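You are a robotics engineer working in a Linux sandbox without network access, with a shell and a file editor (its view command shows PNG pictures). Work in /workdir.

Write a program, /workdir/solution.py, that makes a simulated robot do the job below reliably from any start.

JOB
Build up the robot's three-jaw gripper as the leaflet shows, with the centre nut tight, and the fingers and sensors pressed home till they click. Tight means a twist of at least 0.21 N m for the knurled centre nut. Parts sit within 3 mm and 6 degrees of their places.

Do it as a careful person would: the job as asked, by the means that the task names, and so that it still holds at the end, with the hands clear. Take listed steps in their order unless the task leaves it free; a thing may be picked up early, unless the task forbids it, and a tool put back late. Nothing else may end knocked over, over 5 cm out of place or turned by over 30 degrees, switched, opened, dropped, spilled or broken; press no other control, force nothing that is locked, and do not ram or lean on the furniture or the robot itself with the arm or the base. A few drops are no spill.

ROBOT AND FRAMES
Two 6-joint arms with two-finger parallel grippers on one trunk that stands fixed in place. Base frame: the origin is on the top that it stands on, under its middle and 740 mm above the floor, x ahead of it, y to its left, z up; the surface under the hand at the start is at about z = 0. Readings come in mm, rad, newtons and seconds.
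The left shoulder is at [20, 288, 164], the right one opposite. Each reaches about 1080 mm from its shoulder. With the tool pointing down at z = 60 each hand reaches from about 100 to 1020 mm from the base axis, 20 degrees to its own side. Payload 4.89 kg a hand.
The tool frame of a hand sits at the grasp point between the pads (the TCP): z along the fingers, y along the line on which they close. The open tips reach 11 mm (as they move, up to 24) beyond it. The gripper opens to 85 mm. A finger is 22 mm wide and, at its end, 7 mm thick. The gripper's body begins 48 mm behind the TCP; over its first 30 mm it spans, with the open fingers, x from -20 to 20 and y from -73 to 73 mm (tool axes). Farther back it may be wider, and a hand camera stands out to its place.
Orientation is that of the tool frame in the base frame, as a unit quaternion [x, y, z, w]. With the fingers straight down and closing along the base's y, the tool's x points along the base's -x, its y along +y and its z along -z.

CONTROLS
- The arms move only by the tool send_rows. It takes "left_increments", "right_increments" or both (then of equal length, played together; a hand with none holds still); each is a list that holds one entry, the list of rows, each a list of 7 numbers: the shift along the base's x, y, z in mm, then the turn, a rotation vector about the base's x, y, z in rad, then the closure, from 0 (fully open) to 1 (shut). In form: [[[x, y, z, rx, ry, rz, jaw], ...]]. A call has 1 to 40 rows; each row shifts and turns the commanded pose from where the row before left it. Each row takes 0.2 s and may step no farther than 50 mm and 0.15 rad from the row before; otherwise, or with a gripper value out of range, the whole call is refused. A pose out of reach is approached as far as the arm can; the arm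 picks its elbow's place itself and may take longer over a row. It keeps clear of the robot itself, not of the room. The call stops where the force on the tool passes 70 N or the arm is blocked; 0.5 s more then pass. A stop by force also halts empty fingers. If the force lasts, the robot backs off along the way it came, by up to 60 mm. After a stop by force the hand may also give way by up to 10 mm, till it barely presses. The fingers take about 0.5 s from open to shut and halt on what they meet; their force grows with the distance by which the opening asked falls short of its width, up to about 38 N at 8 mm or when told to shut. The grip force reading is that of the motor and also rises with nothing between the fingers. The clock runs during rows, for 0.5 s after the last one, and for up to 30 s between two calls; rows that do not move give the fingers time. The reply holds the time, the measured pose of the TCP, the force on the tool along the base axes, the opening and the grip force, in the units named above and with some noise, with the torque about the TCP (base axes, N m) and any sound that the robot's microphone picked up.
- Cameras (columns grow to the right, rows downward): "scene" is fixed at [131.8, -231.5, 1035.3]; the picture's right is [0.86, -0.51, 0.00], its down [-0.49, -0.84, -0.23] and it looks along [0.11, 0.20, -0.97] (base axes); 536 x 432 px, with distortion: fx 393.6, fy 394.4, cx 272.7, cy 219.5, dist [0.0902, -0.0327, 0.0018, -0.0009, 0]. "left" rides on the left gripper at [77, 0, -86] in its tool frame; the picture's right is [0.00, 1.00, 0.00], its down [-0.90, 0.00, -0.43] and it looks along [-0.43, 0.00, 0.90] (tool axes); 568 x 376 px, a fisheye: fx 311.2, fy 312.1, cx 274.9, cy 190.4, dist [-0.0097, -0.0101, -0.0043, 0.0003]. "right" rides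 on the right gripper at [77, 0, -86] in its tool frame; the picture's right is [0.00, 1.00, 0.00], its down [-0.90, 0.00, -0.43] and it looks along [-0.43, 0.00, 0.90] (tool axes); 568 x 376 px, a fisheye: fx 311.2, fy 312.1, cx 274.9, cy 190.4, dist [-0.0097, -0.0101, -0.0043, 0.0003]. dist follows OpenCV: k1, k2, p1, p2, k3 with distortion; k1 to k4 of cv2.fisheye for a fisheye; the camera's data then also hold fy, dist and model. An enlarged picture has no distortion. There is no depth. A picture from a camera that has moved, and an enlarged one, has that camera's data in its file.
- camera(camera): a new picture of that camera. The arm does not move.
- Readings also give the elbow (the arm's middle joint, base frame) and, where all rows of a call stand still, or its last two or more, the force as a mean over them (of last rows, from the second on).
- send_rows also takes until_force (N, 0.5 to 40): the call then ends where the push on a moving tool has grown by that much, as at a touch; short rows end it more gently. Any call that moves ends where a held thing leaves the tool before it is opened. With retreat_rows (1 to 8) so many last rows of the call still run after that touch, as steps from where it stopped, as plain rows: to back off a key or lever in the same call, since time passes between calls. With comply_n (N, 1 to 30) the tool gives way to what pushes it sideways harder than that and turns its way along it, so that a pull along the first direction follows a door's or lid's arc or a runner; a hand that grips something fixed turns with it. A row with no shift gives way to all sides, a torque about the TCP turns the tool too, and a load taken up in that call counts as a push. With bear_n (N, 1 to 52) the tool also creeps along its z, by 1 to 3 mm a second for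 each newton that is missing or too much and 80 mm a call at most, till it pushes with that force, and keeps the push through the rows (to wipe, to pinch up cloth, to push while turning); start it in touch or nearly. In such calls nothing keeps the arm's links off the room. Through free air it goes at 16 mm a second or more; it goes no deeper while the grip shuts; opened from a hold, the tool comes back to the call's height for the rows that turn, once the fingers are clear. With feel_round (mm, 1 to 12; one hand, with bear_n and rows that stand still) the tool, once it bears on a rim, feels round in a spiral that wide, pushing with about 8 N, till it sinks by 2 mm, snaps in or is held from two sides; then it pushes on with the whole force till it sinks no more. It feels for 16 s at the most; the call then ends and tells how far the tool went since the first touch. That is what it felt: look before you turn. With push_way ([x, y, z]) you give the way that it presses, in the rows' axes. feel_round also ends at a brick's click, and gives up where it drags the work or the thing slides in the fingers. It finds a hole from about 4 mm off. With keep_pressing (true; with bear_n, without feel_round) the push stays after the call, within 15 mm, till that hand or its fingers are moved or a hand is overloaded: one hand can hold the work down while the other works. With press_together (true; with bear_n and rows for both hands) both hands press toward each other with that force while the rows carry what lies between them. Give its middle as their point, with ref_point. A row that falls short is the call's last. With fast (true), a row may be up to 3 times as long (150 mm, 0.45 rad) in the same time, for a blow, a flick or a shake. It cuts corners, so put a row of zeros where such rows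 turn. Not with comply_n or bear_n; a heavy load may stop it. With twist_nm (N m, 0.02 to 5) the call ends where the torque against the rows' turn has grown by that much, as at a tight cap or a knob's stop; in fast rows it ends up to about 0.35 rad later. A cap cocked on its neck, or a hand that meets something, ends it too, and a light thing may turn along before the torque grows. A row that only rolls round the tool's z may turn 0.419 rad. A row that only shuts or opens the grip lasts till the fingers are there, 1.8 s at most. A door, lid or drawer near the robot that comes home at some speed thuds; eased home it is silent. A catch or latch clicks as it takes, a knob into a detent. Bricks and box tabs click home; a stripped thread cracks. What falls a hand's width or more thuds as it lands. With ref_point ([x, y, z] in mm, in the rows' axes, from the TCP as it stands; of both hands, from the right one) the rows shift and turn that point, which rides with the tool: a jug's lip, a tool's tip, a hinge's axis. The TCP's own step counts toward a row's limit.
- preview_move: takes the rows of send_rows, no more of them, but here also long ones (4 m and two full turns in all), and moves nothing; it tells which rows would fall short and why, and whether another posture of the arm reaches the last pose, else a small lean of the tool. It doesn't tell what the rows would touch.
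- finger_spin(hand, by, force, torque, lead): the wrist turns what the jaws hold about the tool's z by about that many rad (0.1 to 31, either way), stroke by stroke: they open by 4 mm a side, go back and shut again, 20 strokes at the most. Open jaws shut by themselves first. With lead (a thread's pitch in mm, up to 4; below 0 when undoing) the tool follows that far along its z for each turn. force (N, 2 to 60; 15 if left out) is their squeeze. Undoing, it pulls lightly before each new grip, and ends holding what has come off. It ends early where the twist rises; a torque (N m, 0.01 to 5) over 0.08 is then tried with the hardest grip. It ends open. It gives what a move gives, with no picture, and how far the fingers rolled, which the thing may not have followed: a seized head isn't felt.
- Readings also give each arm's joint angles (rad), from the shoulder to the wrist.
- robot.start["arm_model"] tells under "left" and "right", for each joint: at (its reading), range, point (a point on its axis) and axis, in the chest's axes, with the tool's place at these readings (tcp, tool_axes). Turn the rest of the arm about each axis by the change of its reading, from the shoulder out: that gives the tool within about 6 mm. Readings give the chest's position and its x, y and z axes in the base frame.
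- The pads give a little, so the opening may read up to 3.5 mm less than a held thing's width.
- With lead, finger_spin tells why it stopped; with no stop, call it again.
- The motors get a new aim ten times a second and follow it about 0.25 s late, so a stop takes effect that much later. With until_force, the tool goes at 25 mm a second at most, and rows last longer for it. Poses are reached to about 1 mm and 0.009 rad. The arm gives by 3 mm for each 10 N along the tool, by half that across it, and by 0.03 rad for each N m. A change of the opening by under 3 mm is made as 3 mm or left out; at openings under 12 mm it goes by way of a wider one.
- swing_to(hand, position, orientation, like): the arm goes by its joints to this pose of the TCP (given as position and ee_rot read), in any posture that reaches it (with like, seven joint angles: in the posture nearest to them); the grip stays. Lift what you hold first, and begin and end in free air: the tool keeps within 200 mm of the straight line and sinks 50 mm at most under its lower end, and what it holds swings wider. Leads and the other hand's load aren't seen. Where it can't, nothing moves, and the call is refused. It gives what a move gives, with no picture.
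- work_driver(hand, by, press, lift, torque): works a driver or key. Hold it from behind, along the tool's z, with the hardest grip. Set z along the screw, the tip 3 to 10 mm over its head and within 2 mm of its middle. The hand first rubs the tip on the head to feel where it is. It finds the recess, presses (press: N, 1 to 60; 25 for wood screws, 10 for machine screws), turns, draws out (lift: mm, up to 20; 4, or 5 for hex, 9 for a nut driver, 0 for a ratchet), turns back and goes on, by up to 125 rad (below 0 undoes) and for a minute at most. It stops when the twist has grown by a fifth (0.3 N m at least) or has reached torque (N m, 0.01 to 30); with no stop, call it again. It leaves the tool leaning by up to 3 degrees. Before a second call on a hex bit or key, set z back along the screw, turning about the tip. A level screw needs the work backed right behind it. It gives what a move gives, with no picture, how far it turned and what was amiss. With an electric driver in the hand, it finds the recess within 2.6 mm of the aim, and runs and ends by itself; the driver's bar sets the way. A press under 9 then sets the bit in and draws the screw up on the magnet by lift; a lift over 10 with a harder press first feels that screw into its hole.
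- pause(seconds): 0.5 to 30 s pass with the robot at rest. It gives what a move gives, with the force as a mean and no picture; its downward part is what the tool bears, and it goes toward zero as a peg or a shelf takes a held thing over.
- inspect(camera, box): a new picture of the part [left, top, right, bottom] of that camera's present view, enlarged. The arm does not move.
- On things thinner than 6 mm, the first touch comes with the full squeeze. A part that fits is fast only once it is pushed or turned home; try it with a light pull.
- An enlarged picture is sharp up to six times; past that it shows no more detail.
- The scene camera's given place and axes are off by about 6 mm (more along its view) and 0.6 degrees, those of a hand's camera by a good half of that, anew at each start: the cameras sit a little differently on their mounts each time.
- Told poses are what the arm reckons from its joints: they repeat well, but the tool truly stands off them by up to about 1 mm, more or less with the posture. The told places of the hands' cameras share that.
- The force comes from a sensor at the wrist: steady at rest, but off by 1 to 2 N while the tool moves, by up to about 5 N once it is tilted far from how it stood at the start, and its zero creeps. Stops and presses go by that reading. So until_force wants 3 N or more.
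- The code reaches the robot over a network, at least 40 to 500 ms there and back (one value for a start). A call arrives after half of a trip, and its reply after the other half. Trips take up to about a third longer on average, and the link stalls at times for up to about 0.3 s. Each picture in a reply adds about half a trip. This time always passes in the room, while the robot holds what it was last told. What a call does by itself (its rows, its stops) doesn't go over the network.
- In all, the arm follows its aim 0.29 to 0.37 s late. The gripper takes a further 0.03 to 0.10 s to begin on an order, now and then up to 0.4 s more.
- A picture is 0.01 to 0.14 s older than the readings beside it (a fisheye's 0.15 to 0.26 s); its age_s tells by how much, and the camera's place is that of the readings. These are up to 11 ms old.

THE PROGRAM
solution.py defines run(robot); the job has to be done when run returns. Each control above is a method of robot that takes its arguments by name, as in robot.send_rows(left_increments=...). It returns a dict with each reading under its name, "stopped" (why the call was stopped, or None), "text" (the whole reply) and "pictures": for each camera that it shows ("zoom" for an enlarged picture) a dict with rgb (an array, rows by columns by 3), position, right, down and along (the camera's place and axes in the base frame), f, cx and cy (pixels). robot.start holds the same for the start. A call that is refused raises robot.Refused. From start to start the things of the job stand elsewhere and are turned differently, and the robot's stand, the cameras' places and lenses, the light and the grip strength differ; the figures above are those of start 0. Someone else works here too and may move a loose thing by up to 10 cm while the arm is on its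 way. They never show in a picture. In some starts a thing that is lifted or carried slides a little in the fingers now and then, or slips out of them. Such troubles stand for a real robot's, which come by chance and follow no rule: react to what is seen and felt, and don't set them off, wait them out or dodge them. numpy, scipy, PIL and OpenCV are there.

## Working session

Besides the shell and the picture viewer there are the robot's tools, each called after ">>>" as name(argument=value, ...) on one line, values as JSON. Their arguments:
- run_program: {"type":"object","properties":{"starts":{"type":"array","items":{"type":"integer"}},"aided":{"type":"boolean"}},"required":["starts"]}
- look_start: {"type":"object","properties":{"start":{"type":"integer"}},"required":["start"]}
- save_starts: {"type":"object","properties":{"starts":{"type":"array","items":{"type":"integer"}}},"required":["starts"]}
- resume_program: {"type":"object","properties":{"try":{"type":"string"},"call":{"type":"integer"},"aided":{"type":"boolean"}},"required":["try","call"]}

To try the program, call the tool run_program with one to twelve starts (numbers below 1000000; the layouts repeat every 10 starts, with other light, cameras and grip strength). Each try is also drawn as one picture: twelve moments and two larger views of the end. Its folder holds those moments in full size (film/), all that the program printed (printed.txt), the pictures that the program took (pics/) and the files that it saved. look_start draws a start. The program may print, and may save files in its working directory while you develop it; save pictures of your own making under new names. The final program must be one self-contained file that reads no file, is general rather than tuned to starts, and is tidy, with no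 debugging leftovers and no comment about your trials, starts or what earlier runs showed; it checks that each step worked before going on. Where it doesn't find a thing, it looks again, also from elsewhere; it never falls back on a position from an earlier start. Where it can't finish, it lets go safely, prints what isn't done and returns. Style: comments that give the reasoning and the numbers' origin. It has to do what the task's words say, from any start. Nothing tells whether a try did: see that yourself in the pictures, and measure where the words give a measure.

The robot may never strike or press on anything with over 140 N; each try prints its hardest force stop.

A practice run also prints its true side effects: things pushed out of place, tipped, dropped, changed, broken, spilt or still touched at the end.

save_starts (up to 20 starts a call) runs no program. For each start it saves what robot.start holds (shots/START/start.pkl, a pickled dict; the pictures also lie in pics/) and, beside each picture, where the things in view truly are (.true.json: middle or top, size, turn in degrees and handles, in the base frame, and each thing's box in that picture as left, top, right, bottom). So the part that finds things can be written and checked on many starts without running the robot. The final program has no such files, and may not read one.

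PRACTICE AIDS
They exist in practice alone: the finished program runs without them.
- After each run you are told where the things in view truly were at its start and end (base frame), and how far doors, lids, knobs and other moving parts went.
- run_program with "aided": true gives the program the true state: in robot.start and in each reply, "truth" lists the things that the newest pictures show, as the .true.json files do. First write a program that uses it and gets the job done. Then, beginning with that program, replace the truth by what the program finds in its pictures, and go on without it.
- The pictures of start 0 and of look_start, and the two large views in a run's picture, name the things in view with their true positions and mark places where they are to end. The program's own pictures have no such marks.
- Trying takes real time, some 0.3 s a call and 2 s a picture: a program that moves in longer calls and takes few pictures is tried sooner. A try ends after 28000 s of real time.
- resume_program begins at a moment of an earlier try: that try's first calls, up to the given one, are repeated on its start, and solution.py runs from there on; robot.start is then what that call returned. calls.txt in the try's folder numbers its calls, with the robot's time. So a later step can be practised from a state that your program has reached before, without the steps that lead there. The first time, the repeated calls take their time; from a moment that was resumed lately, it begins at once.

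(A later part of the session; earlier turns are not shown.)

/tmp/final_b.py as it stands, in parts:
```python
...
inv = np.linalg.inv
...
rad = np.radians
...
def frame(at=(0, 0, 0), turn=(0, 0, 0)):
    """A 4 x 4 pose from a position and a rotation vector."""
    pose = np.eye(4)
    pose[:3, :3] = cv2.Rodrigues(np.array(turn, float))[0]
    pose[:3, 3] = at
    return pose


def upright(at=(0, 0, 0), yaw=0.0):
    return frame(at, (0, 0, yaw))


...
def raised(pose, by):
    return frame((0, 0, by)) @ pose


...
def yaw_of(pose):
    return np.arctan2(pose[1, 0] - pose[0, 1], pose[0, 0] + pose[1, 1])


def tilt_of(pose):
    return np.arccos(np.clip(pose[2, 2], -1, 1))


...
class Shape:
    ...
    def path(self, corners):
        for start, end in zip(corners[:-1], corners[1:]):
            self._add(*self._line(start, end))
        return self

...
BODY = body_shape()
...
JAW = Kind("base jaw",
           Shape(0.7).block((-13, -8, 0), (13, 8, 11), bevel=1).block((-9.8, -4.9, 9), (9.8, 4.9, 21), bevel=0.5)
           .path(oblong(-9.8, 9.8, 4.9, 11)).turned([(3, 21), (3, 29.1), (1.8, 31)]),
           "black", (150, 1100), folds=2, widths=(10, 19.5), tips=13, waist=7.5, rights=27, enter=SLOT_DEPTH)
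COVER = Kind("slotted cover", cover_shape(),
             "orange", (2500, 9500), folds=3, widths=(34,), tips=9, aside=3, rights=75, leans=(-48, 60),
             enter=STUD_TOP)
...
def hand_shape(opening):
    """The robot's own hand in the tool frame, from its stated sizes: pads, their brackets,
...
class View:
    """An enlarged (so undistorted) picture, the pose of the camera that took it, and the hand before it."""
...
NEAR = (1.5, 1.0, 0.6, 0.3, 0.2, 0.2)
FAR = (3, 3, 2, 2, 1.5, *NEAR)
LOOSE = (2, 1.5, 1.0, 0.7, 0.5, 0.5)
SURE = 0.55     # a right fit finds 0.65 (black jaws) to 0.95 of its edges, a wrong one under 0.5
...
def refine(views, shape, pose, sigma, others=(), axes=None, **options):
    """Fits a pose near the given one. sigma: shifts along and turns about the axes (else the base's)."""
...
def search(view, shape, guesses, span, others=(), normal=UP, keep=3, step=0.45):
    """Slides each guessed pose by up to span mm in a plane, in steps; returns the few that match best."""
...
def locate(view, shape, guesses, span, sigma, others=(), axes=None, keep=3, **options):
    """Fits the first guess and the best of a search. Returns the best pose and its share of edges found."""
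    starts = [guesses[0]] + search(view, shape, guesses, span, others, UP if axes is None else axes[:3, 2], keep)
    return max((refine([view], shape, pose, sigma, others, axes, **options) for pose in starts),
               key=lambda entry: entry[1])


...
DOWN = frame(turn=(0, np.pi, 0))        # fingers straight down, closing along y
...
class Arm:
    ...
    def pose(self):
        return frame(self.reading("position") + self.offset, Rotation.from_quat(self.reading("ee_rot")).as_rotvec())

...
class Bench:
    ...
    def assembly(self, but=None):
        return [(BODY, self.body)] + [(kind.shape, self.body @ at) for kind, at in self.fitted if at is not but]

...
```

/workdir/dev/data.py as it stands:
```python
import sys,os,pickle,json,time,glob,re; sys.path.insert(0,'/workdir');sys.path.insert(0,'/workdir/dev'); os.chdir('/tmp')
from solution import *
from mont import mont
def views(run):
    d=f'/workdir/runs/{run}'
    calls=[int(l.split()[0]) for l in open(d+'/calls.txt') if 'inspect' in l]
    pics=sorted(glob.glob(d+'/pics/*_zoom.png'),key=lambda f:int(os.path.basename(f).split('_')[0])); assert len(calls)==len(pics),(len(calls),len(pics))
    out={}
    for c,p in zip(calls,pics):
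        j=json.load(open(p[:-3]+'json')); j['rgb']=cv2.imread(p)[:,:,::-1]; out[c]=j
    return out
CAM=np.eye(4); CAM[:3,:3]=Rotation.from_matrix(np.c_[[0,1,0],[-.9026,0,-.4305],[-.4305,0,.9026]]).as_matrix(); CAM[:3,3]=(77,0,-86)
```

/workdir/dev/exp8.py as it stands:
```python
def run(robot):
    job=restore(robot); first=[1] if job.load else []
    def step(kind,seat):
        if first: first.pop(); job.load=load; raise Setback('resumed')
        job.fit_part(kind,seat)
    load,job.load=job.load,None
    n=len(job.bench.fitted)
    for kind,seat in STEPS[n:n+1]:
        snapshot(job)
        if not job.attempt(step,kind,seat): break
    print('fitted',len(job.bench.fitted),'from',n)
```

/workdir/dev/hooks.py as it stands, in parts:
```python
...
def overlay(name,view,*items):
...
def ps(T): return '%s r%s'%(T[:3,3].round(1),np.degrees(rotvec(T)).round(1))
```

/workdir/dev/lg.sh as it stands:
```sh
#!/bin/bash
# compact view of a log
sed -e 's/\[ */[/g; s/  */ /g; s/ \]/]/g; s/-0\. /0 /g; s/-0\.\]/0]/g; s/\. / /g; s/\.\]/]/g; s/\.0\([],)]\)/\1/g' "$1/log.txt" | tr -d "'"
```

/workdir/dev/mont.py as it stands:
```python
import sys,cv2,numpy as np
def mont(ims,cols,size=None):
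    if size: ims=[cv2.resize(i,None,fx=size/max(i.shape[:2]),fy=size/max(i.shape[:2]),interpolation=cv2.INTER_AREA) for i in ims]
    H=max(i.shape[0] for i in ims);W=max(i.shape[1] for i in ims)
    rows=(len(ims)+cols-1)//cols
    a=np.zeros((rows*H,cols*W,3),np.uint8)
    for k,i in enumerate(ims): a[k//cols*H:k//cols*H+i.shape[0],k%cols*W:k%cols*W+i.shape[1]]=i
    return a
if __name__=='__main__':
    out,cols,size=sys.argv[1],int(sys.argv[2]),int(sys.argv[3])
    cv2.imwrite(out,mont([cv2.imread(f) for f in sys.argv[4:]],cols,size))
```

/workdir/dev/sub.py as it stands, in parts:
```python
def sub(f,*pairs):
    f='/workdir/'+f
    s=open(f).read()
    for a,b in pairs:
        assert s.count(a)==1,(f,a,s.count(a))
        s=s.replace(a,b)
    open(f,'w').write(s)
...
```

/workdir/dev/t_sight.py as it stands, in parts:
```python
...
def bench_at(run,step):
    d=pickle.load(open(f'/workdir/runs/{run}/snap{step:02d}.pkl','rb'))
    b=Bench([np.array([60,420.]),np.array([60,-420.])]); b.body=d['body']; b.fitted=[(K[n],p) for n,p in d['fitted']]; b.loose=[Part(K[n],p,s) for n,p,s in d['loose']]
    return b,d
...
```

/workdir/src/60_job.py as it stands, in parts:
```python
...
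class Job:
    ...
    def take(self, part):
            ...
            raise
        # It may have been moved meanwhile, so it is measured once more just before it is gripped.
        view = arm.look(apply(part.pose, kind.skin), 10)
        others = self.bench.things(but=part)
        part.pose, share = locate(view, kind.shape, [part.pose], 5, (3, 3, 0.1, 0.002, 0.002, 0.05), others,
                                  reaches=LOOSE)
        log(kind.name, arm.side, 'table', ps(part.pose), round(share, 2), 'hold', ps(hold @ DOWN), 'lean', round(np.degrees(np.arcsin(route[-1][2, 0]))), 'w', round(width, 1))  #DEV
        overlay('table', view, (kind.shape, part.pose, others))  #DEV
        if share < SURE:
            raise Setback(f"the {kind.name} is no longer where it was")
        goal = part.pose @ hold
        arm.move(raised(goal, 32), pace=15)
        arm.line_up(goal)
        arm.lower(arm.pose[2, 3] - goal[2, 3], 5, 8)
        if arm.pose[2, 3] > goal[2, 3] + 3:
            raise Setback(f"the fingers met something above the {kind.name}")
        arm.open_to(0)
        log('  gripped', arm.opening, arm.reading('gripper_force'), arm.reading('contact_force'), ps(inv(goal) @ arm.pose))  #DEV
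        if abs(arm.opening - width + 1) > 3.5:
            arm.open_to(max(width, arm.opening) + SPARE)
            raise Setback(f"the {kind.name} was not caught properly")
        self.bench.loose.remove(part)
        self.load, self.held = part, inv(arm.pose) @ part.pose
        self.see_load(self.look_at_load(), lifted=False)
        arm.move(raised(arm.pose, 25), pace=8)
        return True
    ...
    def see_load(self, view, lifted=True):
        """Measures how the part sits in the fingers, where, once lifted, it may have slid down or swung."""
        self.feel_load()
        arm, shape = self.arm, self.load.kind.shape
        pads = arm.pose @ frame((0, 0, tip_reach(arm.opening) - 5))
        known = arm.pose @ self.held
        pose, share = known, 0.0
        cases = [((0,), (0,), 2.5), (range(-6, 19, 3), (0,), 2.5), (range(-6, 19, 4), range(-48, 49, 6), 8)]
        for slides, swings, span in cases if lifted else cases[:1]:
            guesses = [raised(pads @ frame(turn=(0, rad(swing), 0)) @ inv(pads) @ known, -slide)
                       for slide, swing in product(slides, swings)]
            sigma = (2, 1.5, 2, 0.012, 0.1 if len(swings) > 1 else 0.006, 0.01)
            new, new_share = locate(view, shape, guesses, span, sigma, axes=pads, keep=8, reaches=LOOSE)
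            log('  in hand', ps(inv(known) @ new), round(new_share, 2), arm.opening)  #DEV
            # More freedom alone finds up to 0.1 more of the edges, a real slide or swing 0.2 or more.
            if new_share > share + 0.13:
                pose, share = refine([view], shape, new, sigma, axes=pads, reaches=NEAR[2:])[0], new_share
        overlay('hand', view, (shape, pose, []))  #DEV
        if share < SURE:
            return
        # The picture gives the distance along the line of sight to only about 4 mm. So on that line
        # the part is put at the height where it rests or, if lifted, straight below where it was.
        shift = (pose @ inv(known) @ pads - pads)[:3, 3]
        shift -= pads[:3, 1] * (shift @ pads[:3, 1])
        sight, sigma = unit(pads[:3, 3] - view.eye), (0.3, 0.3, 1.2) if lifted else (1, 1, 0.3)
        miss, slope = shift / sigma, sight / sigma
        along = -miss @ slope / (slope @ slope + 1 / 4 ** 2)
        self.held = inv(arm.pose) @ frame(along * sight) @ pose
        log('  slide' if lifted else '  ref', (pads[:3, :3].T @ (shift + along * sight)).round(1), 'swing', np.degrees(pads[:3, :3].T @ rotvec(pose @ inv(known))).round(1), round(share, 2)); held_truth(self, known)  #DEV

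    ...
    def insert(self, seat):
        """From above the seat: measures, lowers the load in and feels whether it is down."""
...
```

```bash
cd /workdir; dev/lg.sh runs/031_start62 | awk '/=== step 4/,/=== step 5/' | grep -v "preview\|in hand\|pressed" | cut -c1-210 | head -70
```

```text
=== step 4 call 330 t=679 real=1406
 sight [(cover, [195, -137, 10], 0.86)]
slotted cover left table [194.3 -136.3 -0.1] r[0 0 16.5] 0.86 hold [3 0 32.1] r[0 0 180] lean 0 w 34.0
 gripped 34.1 31.5 [-0.5 -0.2 0] [-0.7 0.1 -0.6] r[-0.1 0 -0.3]
 ref [0.5 0 0] swing [-0.1 -0.1 0.2] 0.9
 slide [-0.1 0 -0.5] swing [0.2 0 0.3] 0.88
 body [0.2 -0.2 0] r[0 0 0] 0.89
 touch [0.1 0 9.8] r[0.1 0 0] call 352
 #353 t=731 send_rows: the left tool went since the first touch: [-1.3, 0.8, -0.1] | stopped in row 2 (left hand): it sank and bears again, or is held from two sides; the commanded pose is now the measured one
 felt [1.1 0.7 9.8] r[0.2 0.4 0.5]
 slide [0 0 -0.1] swing [-0.3 0.4 -0.5] 0.88
 body [0.1 -0.2 0] r[0 0 0] 0.88
 touch [0.2 0.1 9.7] r[-0.1 0 0.1] call 358
 #359 t=746 send_rows: the left tool went since the first touch: [-0.8, 0.9, 0] | stopped in row 2 (left hand): it sank and bears again, or is held from two sides; the commanded pose is now the measured one
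 felt [1.2 0.5 10] r[0 0.9 0.3]
 slide [0 0 -0.2] swing [0 0.8 0.5] 0.87
 body [0.2 -0.1 0] r[0 0 0] 0.88
 touch [0.6 0.2 9.9] r[0 0.3 -0.1] call 366
 #367 t=763 send_rows: the left tool went since the first touch: [-1.1, 0.5, 0.1] | stopped in row 2 (left hand): it sank and bears again, or is held from two sides; the commanded pose is now the measured one
 felt [1.1 0.6 10.1] r[-0.3 0.8 1.1]
SETBACK the slotted cover does not go in call 367
 slide [0 0 0.2] swing [-0.1 0.6 0.1] 0.87
 set down [160 -239.9 0] r[0.2 -0.2 90.5] tilt 0 height 0.0
 seated [-0.2 -0.5 0] r[0.1 -0.1 -0.5] 0.43
 seated [0.2 0.1 0] r[-0.3 -0.1 -0.3] 0.34
 seated [-2.7 2.4 0] r[1.1 1.4 0] 0.34
 sight []
 sight [(cover, [160, -241, 10], 0.86)]
slotted cover left table [160 -240.5 -0.3] r[0.1 -0.1 85.9] 0.91 hold [3 0 32.1] r[0 0 180] lean 0 w 34.0
 gripped 34.1 32.0 [-0.5 1 1.2] [0.3 0.4 0.5] r[0 -0.1 0.1]
 ref [0.8 0 0.1] swing [0.1 -0.1 -0.2] 0.92
 #403 t=829 send_rows: heard: thud | stopped in row 6 (left hand): the held thing left the tool; the commanded pose is now the measured one
SETBACK stopped in row 6 (left hand): the held thing left the tool; the commanded pose is now the measured one call 403
 sight []
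 sight [(cover, [160, -242, 10], 0), (finger, [317, -216, 23], 0), (finger, [298, -259, 23], 0), (finger, [217, -363, 23], 0)]
 seated [-2.7 1.4 0] r[0.5 -0.1 0.2] 0.39
 seated [-0.5 0 0] r[0.2 0 0.3] 0.32
 seated [-3.1 -2.5 0] r[-0.7 0.3 0.6] 0.4
 sight []
 sight [(cover, [162, -240, 10], 0.89)]
slotted cover left table [162.3 -240.2 -0.2] r[0.1 -0.1 85.9] 0.9 hold [3 0 32.1] r[0 0 180] lean 0 w 34.0
 gripped 34.1 32.5 [-0.8 1.1 0.3] [0 0.8 -0.4] r[0.2 0.1 0.1]
 ref [0.5 0 0] swing [0.1 -0.1 -0.2] 0.92
 slide [0 0 0.2] swing [-0.4 0 0] 0.86
 body [-0.2 -0.2 0] r[0 0 0] 0.88
 touch [0.3 0.3 9.2] r[-0.2 -0.2 0] call 442
 #443 t=912 send_rows: the left tool went since the first touch: [1.2, -1, 0] | stopped in row 2 (left hand): it sank and bears again, or is held from two sides; the commanded pose is now the measured one
 felt [0.8 -0.7 9.2] r[0 0.7 0.8]
 slide [0 0 0.2] swing [0 0.7 0.1] 0.83
 body [0 -0.1 0] r[0 0 0] 0.83
 touch [0.3 -0.2 9] r[-0.1 0 -0.1] call 448
 #449 t=926 send_rows: the left tool went since the first touch: [-0.6, 0.6, 0.1] | stopped in row 2 (left hand): it sank and bears again, or is held from two sides; the commanded pose is now the measured one
 felt [-0.3 0.3 8.9] r[-0.5 -0.3 0.4]
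 slide [0 0 -0.1] swing [0.3 -0.5 0.9] 0.83
 body [0 -0.2 -0.1] r[0 0 0] 0.86
 touch [-0.3 0.2 9.2] r[-0.2 0.3 -0.1] call 455
 #456 t=942 send_rows: the left tool went since the first touch: [0.3, -1.1, 0] | stopped in row 2 (left hand): it sank and bears again, or is held from two sides; the commanded pose is now the measured one
 felt [0.2 -0.8 9] r[0 -0.1 0.6]
SETBACK the slotted cover does not go in call 456
 slide [0 0 0.3] swing [0.2 -0.1 -0.2] 0.85
 set down [159.9 -160.2 -0.3] r[-0.4 -0.2 0.6] tilt 0 height -0.5
 seated [1.7 2.3 0] r[0.1 0.1 -0.2] 0.41
 seated [4.3 -1.9 0] r[0 -0.7 0.8] 0.33
 seated [0 0.4 0] r[0.1 0 -0.5] 0.41
 sight []
 sight [(cover, [160, -159, 10], 0.88)]
slotted cover left table [159.7 -159.8 -0.2] r[0 0.1 113.5] 0.92 hold [-1.5 2.6 32.1] r[0 0 -60] lean 0 w 34.0
 gripped 33.6 31.8 [-0.1 0 -0.3] [0.6 0.1 0.7] r[0 -0.1 0.1]
 ref [0.1 0 0] swing [-0.1 0 0.2] 0.89
 slide [0 0 -0.2] swing [0.1 -0.2 -0.7] 0.91
```

```bash
cd /workdir; ls runs/031_start62 | grep "^o0[34]" | tr '\n' ' '; ls runs/031_start62 | grep snap | tr '\n' ' '; sed -n 1,25p dev/t_sight.py | cut -c1-220; sed -n 100,200p src/30_vision.py
```

```text
o0300_hand.jpg o0300_seat.jpg o0308_seated.jpg o0311_sight.jpg o0314_table.jpg o0320_hand.jpg o0324_hand.jpg o0324_seat.jpg o0330_seated.jpg o0336_sight.jpg o0339_table.jpg o0345_hand.jpg o0349_hand.jpg o0349_seat.jpg o0355_hand.jpg o0355_seat.jpg o0361_hand.jpg o0361_seat.jpg o0372_hand.jpg o0380_seated.jpg o0383_seated.jpg o0386_seated.jpg o0389_sight.jpg o0392_sight.jpg o0395_table.jpg o0400_hand.jpg o0409_sight.jpg o0412_seated.jpg o0415_seated.jpg o0418_seated.jpg o0421_sight.jpg o0424_sight.jpg o0427_table.jpg o0432_hand.jpg o0436_hand.jpg o0436_seat.jpg o0445_hand.jpg o0445_seat.jpg o0451_hand.jpg o0451_seat.jpg o0461_hand.jpg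 o0469_seated.jpg o0472_seated.jpg o0475_seated.jpg o0478_sight.jpg o0481_sight.jpg o0484_table.jpg o0490_hand.jpg o0494_hand.jpg o0494_seat.jpg snap00.pkl snap01.pkl snap02.pkl snap03.pkl snap04.pkl snap05.pkl snap06.pkl snap07.pkl snap08.pkl snap09.pkl snap10.pkl snap1038.pkl snap1103.pkl snap1140.pkl snap1177.pkl snap1367.pkl snap1403.pkl snap1456.pkl from data import *
K={k.name:k for k in (BLOCK,RING,JAW,COVER,NUT,FINGER,SENSOR)}
def bench_at(run,step):
    d=pickle.load(open(f'/workdir/runs/{run}/snap{step:02d}.pkl','rb'))
    b=Bench([np.array([60,420.]),np.array([60,-420.])]); b.body=d['body']; b.fitted=[(K[n],p) for n,p in d['fitted']]; b.loose=[Part(K[n],p,s) for n,p,s in d['loose']]
    return b,d
def view_at(run,V,c,d,op=60):
    side=[l for l in open(f'/workdir/runs/{run}/calls.txt') if l.split()[0]==str(c)][0]; side='left' if 'left' in side else 'right'
    mount,body,_,cam=d['arms'][side]; T=View(V[c],np.eye(4)).pose@inv(cam)
    return View(V[c],mount,(hand_shape(op+2.5),T)),body
if __name__=='__main__':
  run='018_start37'; V=views(run)
  for step,c,spot,kind in ((2,74,(378,91),JAW),(2,77,(240,327),JAW),(8,387,(77,-146),FINGER),(8,397,(360,0),FINGER),(8,476,(310,-87),FINGER)):
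    b,d=bench_at(run,step); v,b.body=view_at(run,V,c,d); t=time.time()
    print(c,[(p.kind.name,p.heart.round(),round(p.share,2)) for p in b.sight(v,np.r_[spot,15.],65,kind)],time.time()-t)

    Robust Gauss-Newton steps, looking for edges within the reaches (mm) one after another;
    sigma is how far each x is expected to be from 0. It begins at 0, or as near as it can
    to the start poses. Returns x and the share of the edge points that found their edge."""
    sigma = np.array(sigma, float)
    x, share = np.zeros(len(sigma)), 0.0
    if len(start):
        x = least_squares(lambda x: np.concatenate(
            [x / sigma] + [apply(posed(x, i) - pose, shape.points[::40]).ravel() for i, pose in enumerate(start)]),
            x, x_scale=sigma).x
    for reach in reaches:
        slopes, misses, sure, widths = [], [], [], []
        for i, view in enumerate(views):
            pose = posed(x, i)
            points, pixels, normals = view.outline(shape, pose, others)
            if len(points) < 12:
                return x, 0.0
            width = max(reach * view.scale(pose[:3, 3]), 1.5 + 2 * reach)
            miss, weight = view.nearest_edges(pixels, normals, width)
            moved = [view.project(apply(posed(x + step, i), points)) for step in 1e-5 * np.eye(len(x))]
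            slopes.append(((moved - pixels) * normals).sum(2).T / 1e-5)
            misses.append(miss)
            sure.append(weight)
            widths.append(np.full(len(miss), width))
        slopes, misses, sure, widths = map(np.concatenate, (slopes, misses, sure, widths))
        step = np.zeros(len(x))
        for _ in range(6):
            # Neighbouring points err alike, so each counts as if it were good to 2 pixels only.
            weight = sure / (1 + ((misses - slopes @ step) / (0.4 * widths)) ** 2) ** 2 / 2 ** 2
            step = np.linalg.solve(slopes.T @ (slopes * weight[:, None]) + np.diag(sigma ** -2),
                                   slopes.T @ (weight * misses) - x / sigma ** 2)
        x = x + step
        # A part in plain view has 150 edge points or more; a few that match prove nothing.
        share = sure @ (np.abs(misses - slopes @ step) < 0.6 * widths) / max(len(sure), 90)
    return x, share


def refine(views, shape, pose, sigma, others=(), axes=None, **options):
    """Fits a pose near the given one. sigma: shifts along and turns about the axes (else the base's)."""
    pivot = frame(apply(pose, shape.points.mean(0) * (0, 0, 1)))
    if axes is not None:
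        pivot[:3, :3] = axes[:3, :3]
    rest = inv(pivot) @ pose

    def posed(x, _=0):
        return pivot @ frame(x[:3], x[3:]) @ rest

    x, share = fit(views, shape, posed, sigma, others, **options)
    return posed(x), share


def search(view, shape, guesses, span, others=(), normal=UP, keep=3, step=0.45):
    """Slides each guessed pose by up to span mm in a plane, in steps; returns the few that match best."""
    heart = shape.points.mean(0)
    scale = view.scale(apply(guesses[0], heart))
    shrink = max(1, round(step * scale))
    room = int(span * scale / shrink) + 1
    maps = np.pad(view.edge_maps(shrink), ((0, 0), (room, room + 2), (room, room + 2)))
    windows = np.lib.stride_tricks.sliding_window_view(maps, (2 * room + 1,) * 2, axis=(1, 2))
    found = []
    for pose in guesses:
        _, pixels, normals = view.outline(shape, pose, others)
        if len(pixels) < 30:
            continue
        thinned = slice(None, None, 1 + len(pixels) // 250)
        column, row = np.round((pixels[thinned] + 0.5) / shrink - 0.5).astype(int).T
        way = np.round(np.arctan2(normals[thinned, 1], normals[thinned, 0]) * 8 / np.pi).astype(int) % 8
        match = windows[way, row, column].sum(0) / (len(way) + 15)
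        peaks = np.argwhere(match == cv2.dilate(match, None))
        middle = apply(pose, heart)
        for peak in peaks[np.argsort(match[tuple(peaks.T)])[-3:]]:
            moved = view.on_plane(view.project(middle) + (peak[::-1] - room) * shrink, middle, normal)
            found.append((match[tuple(peak)], frame(moved - middle) @ pose))
    return [pose for _, pose in sorted(found, key=lambda entry: -entry[0])[:keep]]


def locate(view, shape, guesses, span, sigma, others=(), axes=None, keep=3, **options):
    """Fits the first guess and the best of a search. Returns the best pose and its share of edges found."""
    starts = [guesses[0]] + search(view, shape, guesses, span, others, UP if axes is None else axes[:3, 2], keep)
    return max((refine([view], shape, pose, sigma, others, axes, **options) for pose in starts),
               key=lambda entry: entry[1])


def colour_masks(view):
    """Which pixels have which colour. Ratios to the bench's wood cancel the light and the
    camera's colour cast; each limit lies about midway between the colours that it parts.
    In glare the blue plate is only bluish."""
    log = np.log(cv2.GaussianBlur(view.rgb.astype(np.float32), (0, 0), 1.0) + 8)
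    wood = np.abs(log[..., 0] - log[..., 2] - 0.5) < 0.3
    if wood.mean() < 0.02:
        raise Setback("the bench does not show in the picture")
    red, green, blue = np.moveaxis(log - np.median(log[wood], axis=0), 2, 0)
    warmth, redness = red - blue, red - green
    grey, vivid = (warmth < -0.2) & (warmth > -0.8), warmth > 0.35
    return {"grey": grey, "black": grey & (green < -0.7), "blue": warmth < -0.8, "bluish": warmth < -0.62,
            "yellow": vivid & (redness < 0.1), "orange": vivid & (redness > 0.45),
            "bronze": vivid & (redness > 0.1) & (redness < 0.45)}


def patches(view, mask, areas, z):
    """The mask's patches whose area at height z is in that range, as (middle pixel, rim on that plane)."""
```

```bash
cd /workdir/dev; cat > t_jaws.py <<'E'
from t_sight import *
import sys
run=sys.argv[1]; V=views(run); b,d=bench_at(run,int(sys.argv[2])); side=d['arm']
mount,body,_,cam=d['arms'][side][:4]; b.body=body
for group in sys.argv[3:]:
    vs=[View(V[int(c)],mount,(hand_shape(62),View(V[int(c)],np.eye(4)).pose@inv(cam))) for c in group.split(',')]
    B,s=refine(vs,BODY,body,(1,1,.2,.001,.001,.02),b.assembly()[1:])
    out=[ps(inv(body)@B)]
    for k,at in b.fitted[:4]:
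        others=[(BODY,raised(B,-1.5))]+b.assembly(but=at)[1:]
        p,s=refine(vs,k.shape,B@at,(1.5,1.5,1,.02,.02,.05),others,reaches=FAR)
        out.append('%s %s %.2f'%(k.name,ps(inv(B@at)@p),s))
    print(group,*out,sep='\n  ')
E
python3 t_jaws.py 031_start62 1367 380,383,386 412,415,418 469,472,475; cd ../runs/031_start62; python3 ../../dev/mont.py /workdir/v/m.png 3 480 o0349_hand.jpg o0349_seat.jpg o0380_seated.jpg o0436_hand.jpg o0494_hand.jpg o0472_seated.jpg
```

```text
380,383,386
  [ 0.1 -0.1  0.5] r[-0.1  0.  -0. ]
  wedge ring [-0.4 -0.1  0.5] r[0.2 0.  0. ] 0.72
  base jaw [-0.6  0.7  0. ] r[ 2.  -0.2  0.3] 0.67
  base jaw [-1.3  0.6  0.4] r[0.8 0.1 0.3] 0.64
  base jaw [-1.2  0.6 -0. ] r[ 1.5  0.6 -0.2] 0.61
412,415,418
  [0.1 0.  0.6] r[-0.  0. -0.]
  wedge ring [-0.4 -0.1  0.6] r[ 0.2  0.4 -0. ] 0.66
  base jaw [-0.9 -0.7  0.6] r[-0.6  0.   0.4] 0.63
  base jaw [-0.7 -0.3  0.2] r[-0.9 -0.8  0.2] 0.67
  base jaw [-0.5  0.4  0.3] r[ 1.3 -0.7  0.6] 0.70
469,472,475
  [0.  0.3 0.5] r[0. 0. 0.]
  wedge ring [ 0.1 -0.4  0.7] r[ 0.5  0.2 -0. ] 0.59
  base jaw [-0.9 -0.9  0.8] r[-0.6 -0.5 -0.3] 0.63
  base jaw [-1.2 -0.5  0.5] r[-0.9 -0.6  1.5] 0.53
  base jaw [-0.5 -0.2  0.1] r[-0.1 -0.1  0.3] 0.69
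```

View /workdir/v/m.png

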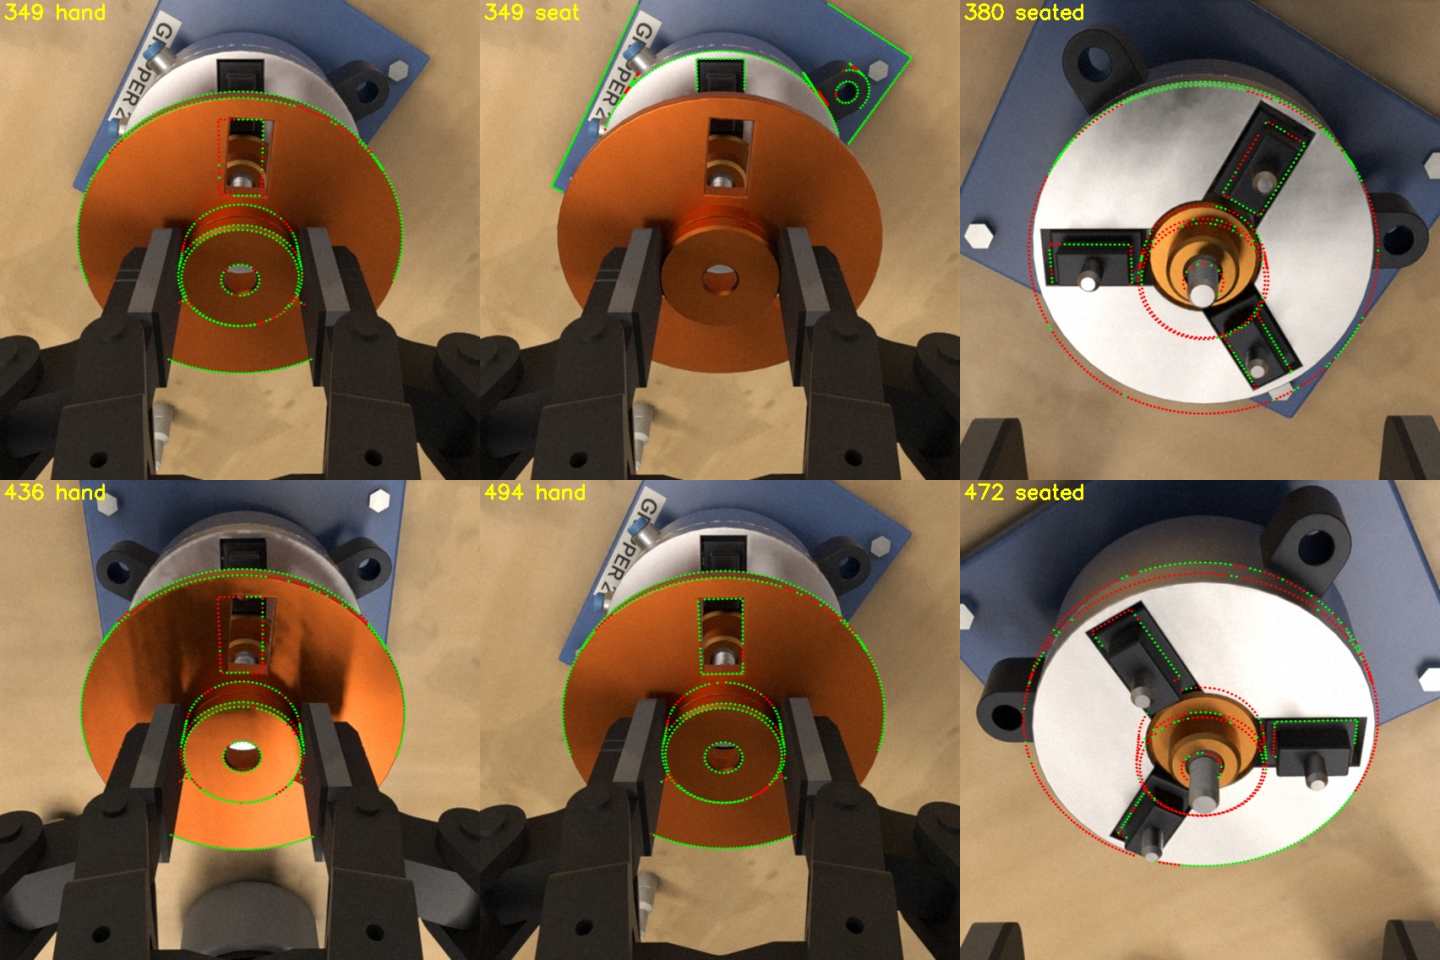

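```bash
cd /workdir/dev; cat > t_spin.py <<'E'
from t_sight import *
import sys,re,glob,subprocess
num=r'-?\d+\.?\d*'
for run in sorted(sum((glob.glob('/workdir/runs/%s_*'%p) for p in sys.argv[1:]),[])):
    run=run.split('/')[-1]; t=subprocess.run(['/workdir/dev/lg.sh','/workdir/runs/'+run],capture_output=True,text=True).stdout
    V=views(run); out=[]
    for step,kind in ((1,JAW),(2,JAW),(3,JAW),(4,COVER)):
        b,d=bench_at(run,step); _,d2=bench_at(run,step+1)
        calls=[c for c in sorted(int(f[-14:-10]) for f in glob.glob(f'/workdir/runs/{run}/o*_table.jpg')) if d['call']<c<d2['call']]
        lines=[l for l in re.split('=== step ',t)[step+1].split('\n') if ' table ' in l]
        for c,l in zip(calls,lines):
            x=[float(v) for v in re.findall(num,l)]; side='left' if ' left ' in l else 'right'
            mount,b.body,_,cam=d['arms'][side][:4]
            v=View(V[c],mount,(hand_shape(x[-1]+13.5),View(V[c],np.eye(4)).pose@inv(cam))); P=frame(x[:3],rad(x[3:6]))
            if tilt_of(P)>.1 or not l.startswith(kind.name): continue
            t0=time.time()
            Q,s=locate(v,kind.shape,[P@upright(yaw=rad(a)) for a in (0,-2,2,-4,4,-6,6)],5,(3,3,.1,.002,.002,.05),b.assembly(),reaches=LOOSE)
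            out.append('%s %.2f>%.2f %+.1f'%(kind.name[-3:],x[6],s,np.degrees(yaw_of(inv(P)@Q))))
    print(run[-2:],' | '.join(out))
E
python3 t_spin.py 026 031
```

```text
51 jaw 0.95>0.95 +0.1 | jaw 0.96>0.95 +0.0 | jaw 0.95>0.95 +0.0 | ver 0.88>0.89 -0.0
52 jaw 0.98>0.98 +0.0 | jaw 0.96>0.96 +0.0 | jaw 0.21>0.21 +0.1 | jaw 0.98>0.98 +0.0 | ver 0.84>0.84 -0.1
53 jaw 0.98>0.99 +0.2 | jaw 0.96>0.97 -0.0 | jaw 0.95>0.95 -0.0 | ver 0.90>0.90 +0.0
54 jaw 0.95>0.96 -0.1 | jaw 0.95>0.95 +0.0 | jaw 0.98>0.97 -0.0 | ver 0.91>0.91 +0.1
55 jaw 0.94>0.94 +0.0 | jaw 0.95>0.97 +0.6 | jaw 0.91>0.91 +0.0 | ver 0.92>0.93 +0.0
56 jaw 0.95>0.95 -0.0 | jaw 0.98>0.98 -0.0 | jaw 0.98>0.98 +0.0 | jaw 0.99>0.99 +0.0 | ver 0.92>0.92 +0.1
57 jaw 0.95>0.96 -0.0 | jaw 0.96>0.96 -0.0 | jaw 0.93>0.93 -0.1 | ver 0.89>0.90 -0.1
58 jaw 0.96>0.96 -0.0 | jaw 0.96>0.96 -0.0 | jaw 0.96>0.95 -0.0 | jaw 0.97>0.96 +0.0 | ver 0.92>0.92 +0.0
59 jaw 0.98>0.98 +0.0 | jaw 0.99>0.99 +0.0 | jaw 0.95>0.95 +0.0 | ver 0.92>0.92 +0.0
60 jaw 0.97>0.97 +0.0 | jaw 0.97>0.97 +0.0 | jaw 0.93>0.94 +0.0 | ver 0.88>0.88 +0.0
61 jaw 0.97>0.98 +0.0 | jaw 0.98>0.98 +0.0 | jaw 0.99>0.99 -0.0 | jaw 0.96>0.97 +0.0 | ver 0.90>0.90 +0.0
62 jaw 0.97>0.97 -0.0 | jaw 0.98>0.98 -0.1 | jaw 0.94>0.94 -0.0 | ver 0.86>0.88 -0.1 | ver 0.91>0.91 -0.0 | ver 0.90>0.91 +0.0 | ver 0.92>0.92 -0.1
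63 jaw 0.98>0.96 -0.0 | jaw 0.99>0.99 +0.0 | jaw 0.95>0.96 -0.1 | ver 0.89>0.89 +0.0
64 jaw 0.96>0.96 -0.0 | jaw 0.99>0.99 -0.0 | jaw 0.99>0.99 +0.0 | ver 0.95>0.96 +0.0
65 jaw 0.94>0.93 +0.0 | jaw 0.93>0.94 +0.0 | jaw 0.89>0.90 +0.0 | jaw 0.98>0.98 -0.0 | ver 0.94>0.94 +0.0
66 jaw 0.95>0.95 -0.0 | jaw 0.99>1.00 +0.1 | jaw 0.98>0.98 +0.0 | jaw 0.96>0.96 +0.0 | jaw 0.98>0.98 -0.0 | ver 0.92>0.92 +0.0
67 jaw 0.98>0.98 -0.0 | jaw 0.97>0.98 -0.1 | jaw 0.98>0.97 +0.0 | jaw 0.94>0.95 +0.0 | ver 0.92>0.92 -0.0
68 jaw 0.98>0.98 +0.0 | jaw 0.96>0.95 +0.0 | jaw 0.93>0.93 +0.0 | ver 0.92>0.92 -0.0
69 jaw 0.98>0.98 -0.0 | jaw 0.99>0.99 +0.0 | jaw 0.97>0.97 -0.0 | ver 0.93>0.94 +0.0 | ver 0.93>0.94 -0.0
70 jaw 0.96>0.96 +0.0 | jaw 0.95>0.94 +0.1 | jaw 0.94>0.94 -0.0 | ver 0.85>0.86 +0.0
```

```bash
cd /workdir/runs/031_start62; python3 ../../dev/mont.py /workdir/v/m.png 3 430 o0339_table.jpg o0345_hand.jpg o0372_hand.jpg o0427_table.jpg o0432_hand.jpg o0461_hand.jpg
```

```text
(no output)
```

View /workdir/v/m.png

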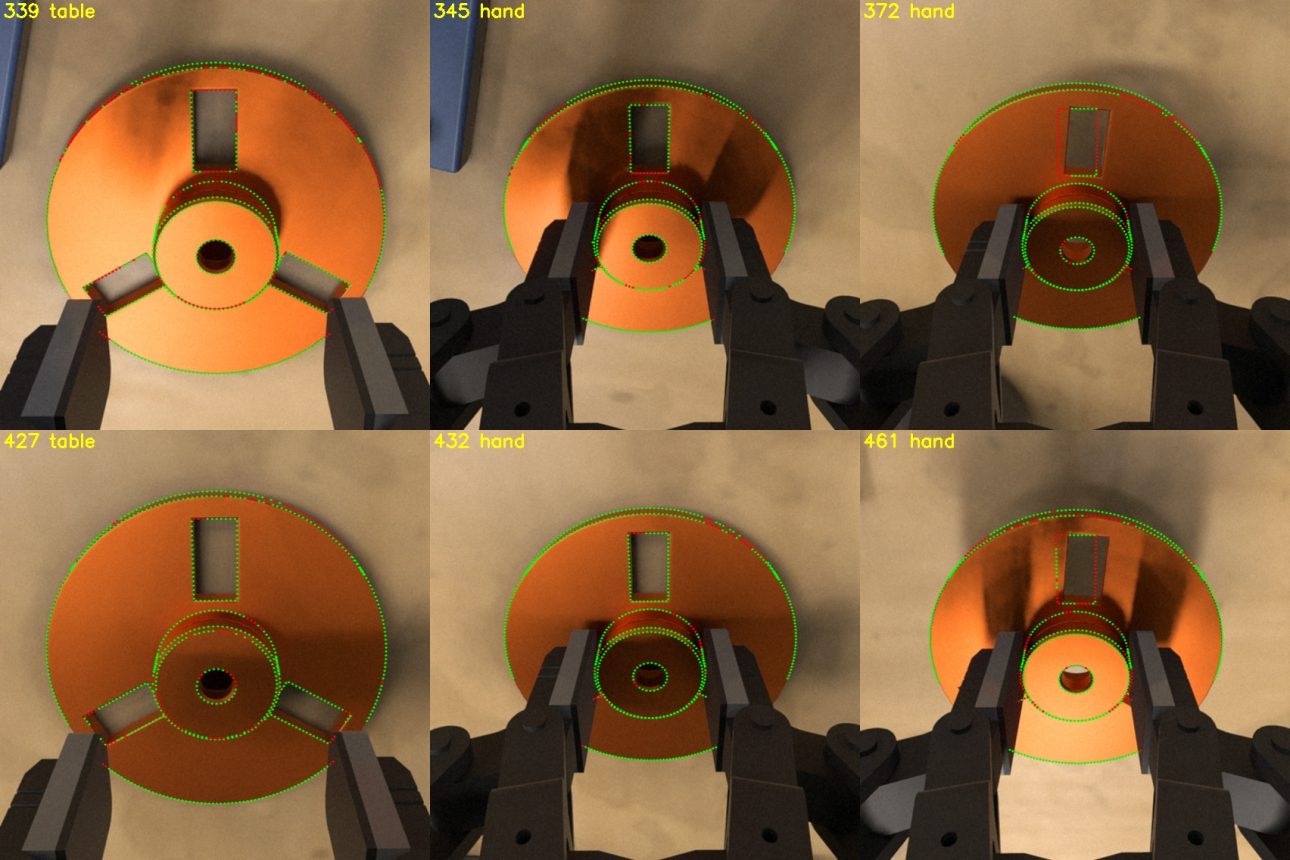

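```bash
cd /workdir/dev; cat > t_spin2.py <<'E'
from t_sight import *
import sys,re,glob,subprocess
num=r'-?\d+\.?\d*'
for run in sorted(sum((glob.glob('/workdir/runs/%s_*'%p) for p in sys.argv[1:]),[])):
    run=run.split('/')[-1]; t=subprocess.run(['/workdir/dev/lg.sh','/workdir/runs/'+run],capture_output=True,text=True).stdout
    V=views(run); out=[]
    b,d=bench_at(run,4); _,d2=bench_at(run,5)
    ev=sorted((int(f.split('/')[-1][1:5]),f[-8:-4]) for f in glob.glob(f'/workdir/runs/{run}/o*_table.jpg')+glob.glob(f'/workdir/runs/{run}/o*_hand.jpg'))
    lines=[l for l in re.split('=== step ',t)[5].split('\n') if ' table ' in l]
    for c,w in ev:
        if not d['call']<c<d2['call']: continue
        if w=='able':
            l=lines.pop(0); x=[float(v) for v in re.findall(num,l)]; side='left' if ' left ' in l else 'right'
            held=inv(frame(x[7:10],rad(x[10:13]))@DOWN); out.append('|'); continue
        if not l.startswith('slotted'): continue
        mount,b.body,_,cam=d['arms'][side][:4]; T=View(V[c],np.eye(4)).pose@inv(cam)
        v=View(V[c],mount,(hand_shape(36.5),T)); sigma=(2,1.5,2,.012,.006,.01)
        P,s=locate(v,COVER.shape,[raised(T@held,-k) for k in (0,3,6)],2.5,sigma,axes=T,reaches=LOOSE)
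        P=refine([v],COVER.shape,P,sigma,axes=T,reaches=NEAR[2:])[0]
        r=[]
        for off in (0,5.4,-11.7):
            Q=search(v,COVER.shape,[P@upright(yaw=rad(a+off)) for a in range(-20,21)],0,keep=1,step=.3)[0]
            Q,s2=refine([v],COVER.shape,Q,sigma,axes=T,reaches=NEAR[1:])
            r.append(np.degrees(yaw_of(inv(P)@Q)))
        out.append('%+.1f'%r[0]+('' if np.ptp(r)<.5 else '(%.1f %.1f)'%tuple(r[1:])))
    print(run[-2:],*out)
E
time python3 t_spin2.py 026 031
```

```text
51 | +0.0 +0.0
52 | +0.0(-0.7 0.2) -0.0(-0.7 0.1) -0.6 -18.0(0.2 0.2)
53 | -1.0(-0.1 -0.9) -1.2(-0.1 -0.9)
54 | -0.9(-0.9 0.1) -0.9(-0.2 -0.2) +0.0
55 | +0.0(0.1 -1.1) +0.0(-0.6 -0.7)
56 | -0.0 +0.0(-1.6 -1.6)
57 | +0.0 -0.1
58 | +1.2(1.3 -0.2) -0.1(-0.8 -0.8) | | | +0.0 +0.1(-0.1 -1.0)
59 | +0.0 +0.0
60 | +0.0(0.1 -0.9) +1.2(0.1 0.1)
61 | +0.0(-0.9 0.0) +0.1
62 | -0.0 -3.9 -4.9 -4.7(-4.1 -4.6) -5.3 | +0.0 | +0.0 -4.6 -5.0 -4.4 -5.7 | +0.0 +0.0(-0.4 -0.6)
63 | -0.0 -1.1(0.3 -0.9)
64 | -0.0 +1.1(-0.4 0.1)
65 | -0.7(-0.2 -0.2) -1.2(-0.1 -0.2)
66 | +0.0 -0.0(1.4 1.3)
67 | +0.0 +1.2(0.1 0.0)
68 | +0.0 +0.0(-1.7 0.1)
69 | +0.0 | -1.1 -0.1
70 | -0.9(0.2 0.1) -0.0
real	0m50.931s
user	0m49.021s
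sys	0m1.039s
```

```bash
cd /workdir/dev; python3 - <<'E'
s=open('t_spin2.py').read()
i=s.index("        r=[]"); j=s.index("    print(run")
s=s[:i]+'''        fits=[refine([v],COVER.shape,P@upright(yaw=rad(a)),(.3,.3,.3,.003,.003,.02),reaches=NEAR[2:]) for a in range(-16,17,2)]
        Q,s2=max(fits,key=lambda f:f[1]); y=lambda Q:np.degrees(yaw_of(inv(P)@Q))
        other=max(s for R,s in fits if abs(y(R)-y(Q))>1.5)
        out.append('%+.1f(%d)'%(y(Q),round(100*(s2-other))))
'''+s[j:]
open('t_spin2.py','w').write(s)
E
time python3 t_spin2.py 026 031
```

```text
51 | +0.0(3) +0.0(4)
52 | -0.0(4) -0.0(3) +1.1(1) +0.1(3)
53 | +0.0(5) +0.0(2)
54 | +0.0(4) +0.0(2) +0.0(2)
55 | +0.0(4) +0.0(3)
56 | +1.1(2) +0.0(2)
57 | +0.0(4) -0.1(2)
58 | -0.1(4) -0.1(4) | | | +0.0(5) +0.1(4)
59 | +0.0(4) +0.0(4)
60 | +0.0(2) +0.0(4)
61 | -1.1(4) +0.1(3)
62 | -0.0(3) -3.9(3) -4.7(4) -6.0(0) -5.3(3) | +0.0(4) | +0.0(2) -4.5(5) -5.6(1) -4.4(6) -5.7(2) | -0.0(3) +0.0(3)
63 | +1.0(2) +0.1(4)
64 | +0.9(4) +1.2(5)
65 | +0.0(4) +0.0(3)
66 | +0.0(3) -0.0(3)
67 | +0.0(6) -0.0(1)
68 | +0.0(4) +0.0(1)
69 | +0.0(4) | +0.0(4) -0.1(6)
70 | +0.0(2) +0.0(3)
real	0m42.331s
user	0m40.844s
sys	0m0.948s
```

```bash
cd /workdir/dev; sed -i 's/(.3,.3,.3,.003,.003,.02),reaches=NEAR\[2:\]) for a in range(-16,17,2)/(.2,.2,.2,.002,.002,.05),reaches=LOOSE) for a in np.arange(-15,16,3)+.9/' t_spin2.py; python3 t_spin2.py 026 031; sed -n '/^class Shape/,/def skin/p' ../src/10_geometry.py | head -90
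```

```text
51 | -0.2(3) +0.0(3)
52 | +0.2(4) +0.0(5) -0.1(3) +0.1(4)
53 | +0.0(3) +0.0(1)
54 | -1.0(3) +0.0(3) +0.0(4)
55 | +0.0(3) +0.0(5)
56 | -0.0(2) +0.0(2)
57 | +0.0(3) -0.1(3)
58 | -0.1(4) -0.9(3) | | | -0.0(4) +0.1(2)
59 | -0.0(4) +0.0(3)
60 | +0.0(2) -0.0(5)
61 | -1.0(2) +0.0(6)
62 | -0.0(4) -3.8(3) -4.8(4) -4.6(3) -5.3(2) | +0.0(5) | +0.0(5) -4.5(4) -5.0(5) -4.4(5) -5.7(3) | +0.0(3) +0.1(3)
63 | -0.0(2) +0.1(4)
64 | +0.0(3) +1.1(5)
65 | +0.0(4) +0.0(5)
66 | -0.0(3) -0.0(3)
67 | -0.0(5) -0.0(4)
68 | +0.0(4) +0.0(3)
69 | +0.0(5) | +0.0(3) -0.1(5)
70 | +0.1(3) +0.0(4)
class Shape:
    """A thing as cones and boxes, which hide and obstruct, and the edges seen on it."""

    def __init__(self, pitch):
        self.pitch = pitch              # mm between the points along an edge
        self.cones, self.boxes = [], []
        self.points, self.ways = np.zeros((0, 3)), np.zeros((0, 3))
        self.bevels = np.zeros((0, 2, 3))   # of a rounded edge: its radius times its faces' normals

    def _add(self, points, ways, bevel=0.0):
        self.points = np.vstack([self.points, points])
        self.ways = np.vstack([self.ways, ways])
        self.bevels = np.vstack([self.bevels, np.broadcast_to(bevel, (len(points), 2, 3))])
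        return self

    def _line(self, start, end):
        span = np.subtract(end, start, dtype=float)
        count = max(1, round(norm(span) / self.pitch))
        return (start + np.outer((np.arange(count) + 0.5) / count, span),
                np.tile(span / norm(span), (count, 1)))

    def path(self, corners):
        for start, end in zip(corners[:-1], corners[1:]):
            self._add(*self._line(start, end))
        return self

    def arc(self, radius, z, at=(0, 0), start=0.0, end=2 * np.pi):
        count = max(1, round(radius * (end - start) / self.pitch))
        a = start + (np.arange(count) + 0.5) / count * (end - start)
        return self._add(np.c_[at[0] + radius * np.cos(a), at[1] + radius * np.sin(a), 0 * a + z],
                         np.c_[-np.sin(a), np.cos(a), 0 * a])

    def turned(self, profile, at=(0, 0), rims=True):
        """A solid of revolution from (radius, z) pairs, bottom first."""
        for radius, z in profile if rims else ():
            self.arc(radius, z, at)
        for (r0, z0), (r1, z1) in zip(profile[:-1], profile[1:]):
            if z1 > z0:
                self.cones.append((at[0], at[1], r0, z0, r1, z1))
        return self

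    def block(self, low, high, rims=True, bevel=0.0):
        low, high = np.minimum(low, high), np.maximum(low, high)
        self.boxes.append((low, high))
        for axis, signs in product(range(3) if rims else (), product((-1, 1), repeat=2)):
            along, faces = np.eye(3)[axis], np.delete(np.eye(3), axis, 0) * np.c_[list(signs)]
            ends = [(low + high + (faces.sum(0) + end * along) * (high - low)) / 2 for end in (-1, 1)]
            self._add(*self._line(*ends), bevel * faces)
        return self

    def edges(self, eye):
        """Points and directions of the edges and outlines that show from the eye."""
        # A rounded edge shows in its middle if both its faces do, else where the eye grazes it.
        facing = np.einsum("nij,nj->ni", self.bevels, eye - self.points)
        mix = np.where((facing > 0).all(1, keepdims=True), 1, np.abs(facing[:, ::-1]) + 1e-9)
        inset = np.einsum("ni,nij->nj", mix / norm(mix, axis=1, keepdims=True) - 1, self.bevels)
        points, ways = [self.points], [self.ways]
        for x, y, r0, z0, r1, z1 in self.cones:
            # A cone's outline is where its normal is square to the line of sight.
            reach = r0 + (r1 - r0) / (z1 - z0) * (eye[2] - z0)
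            off_axis = np.hypot(eye[0] - x, eye[1] - y)
            if abs(reach) < off_axis:
                for side in (-1, 1):
                    a = np.arctan2(eye[1] - y, eye[0] - x) + side * np.arccos(reach / off_axis)
                    line = self._line(polar(r0, a, z0) + (x, y, 0), polar(r1, a, z1) + (x, y, 0))
                    points.append(line[0])
                    ways.append(line[1])
        points, ways = np.vstack(points), np.vstack(ways)
        seen = ~self.hides(points, eye)
        points[:len(inset)] += inset
        return points[seen], ways[seen]

    def hides(self, points, eye, skin=0.08):
        """Which points lie behind the solids, each shrunk by skin, as seen from the eye."""
        ray = eye - points
        ray[np.abs(ray) < 1e-9] = 1e-9
        hidden = np.zeros(len(points), bool)
        for low, high in self.boxes:
            a, b = (low + skin - points) / ray, (high - skin - points) / ray
            hidden |= np.minimum(a, b).max(1).clip(0) < np.maximum(a, b).min(1).clip(None, 1)
        for x, y, r0, z0, r1, z1 in self.cones:
            a, b = (np.array([[z0 + skin], [z1 - skin]]) - points[:, 2]) / ray[:, 2]
            enter, leave = np.minimum(a, b).clip(0), np.maximum(a, b).clip(None, 1)
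            slope = (r1 - r0) / (z1 - z0)
            u, v = points[:, 0] - x, points[:, 1] - y
            r, dr = r0 - skin + slope * (points[:, 2] - z0), slope * ray[:, 2]
            # Along the ray, distance from the axis squared less radius squared is a parabola.
            square = ray[:, 0] ** 2 + ray[:, 1] ** 2 - dr ** 2
            linear = u * ray[:, 0] + v * ray[:, 1] - r * dr
            t = np.array([enter, leave, np.clip(-linear / square.clip(1e-9), enter, leave)])
```

```bash
cd /workdir; python3 - <<'E'
import sys; sys.path.insert(0,'dev')
from sub import sub
sub('src/60_job.py',
("""        overlay('hand', view, (shape, pose, []))  #DEV
        if share < SURE:
            return
""","""        if share < SURE:
            overlay('hand', view, (shape, pose, []))  #DEV
            return
        if lifted and self.load.kind is COVER:
            # Its round hub can also twist between the pads. The one window in view shows that to about 1 degree.
            twisted, _ = max((refine([view], shape, pose @ upright(yaw=rad(twist)), (0.2, 0.2, 0.2, 0.002, 0.002, 0.05),
                                     reaches=LOOSE) for twist in range(-15, 16, 3)), key=lambda entry: entry[1])
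            pose = twisted if abs(yaw_of(inv(pose) @ twisted)) > rad(1.5) else pose
        overlay('hand', view, (shape, pose, []))  #DEV
"""))
E
python3 dev/mkresume.py 031_start62 4; ./mk.sh dev/hooks.py dev/resume.py dev/exp8.py
python3 dev/mont.py /workdir/v/m.png 3 430 $(ls runs/031_start66/o*_seated.jpg | head -4 | tail -1) $(ls runs/031_start70/o*_seated.jpg | tail -2); dev/lg.sh runs/031_start66 | awk '/=== step 0/,/=== step 1/' | tail -3;  ls runs/031_start66/o*_seated.jpg | head -5; dev/lg.sh runs/031_start70 | tail -5 | cut -c1-150
```

```text
031_start62 call 330 t 679.4
 touch [0.1 0.3 -0.6] r[0 0 0] call 81
 seated [-0.2 0.1 0] r[0.4 0.1 0] 0.77
=== step 1 call 84 t=211 real=442
runs/031_start66/o0046_seated.jpg
runs/031_start66/o0049_seated.jpg
runs/031_start66/o0053_seated.jpg
runs/031_start66/o0084_seated.jpg
runs/031_start66/o0106_seated.jpg
 pressed 10 [295.18 -110.52 88.83] [-1.6 1.6 0.7]
 felt [0.6 -0.7 1.1] r[1.2 -0.3 1.2]
 #292 t=750 send_rows: heard: snap
 pressed 20 [295.18 -110.42 87.53] [-4.5 2.1 19.9]
 seated [0.3 0 0] r[-0.1 -0.1 0] 0.96
```

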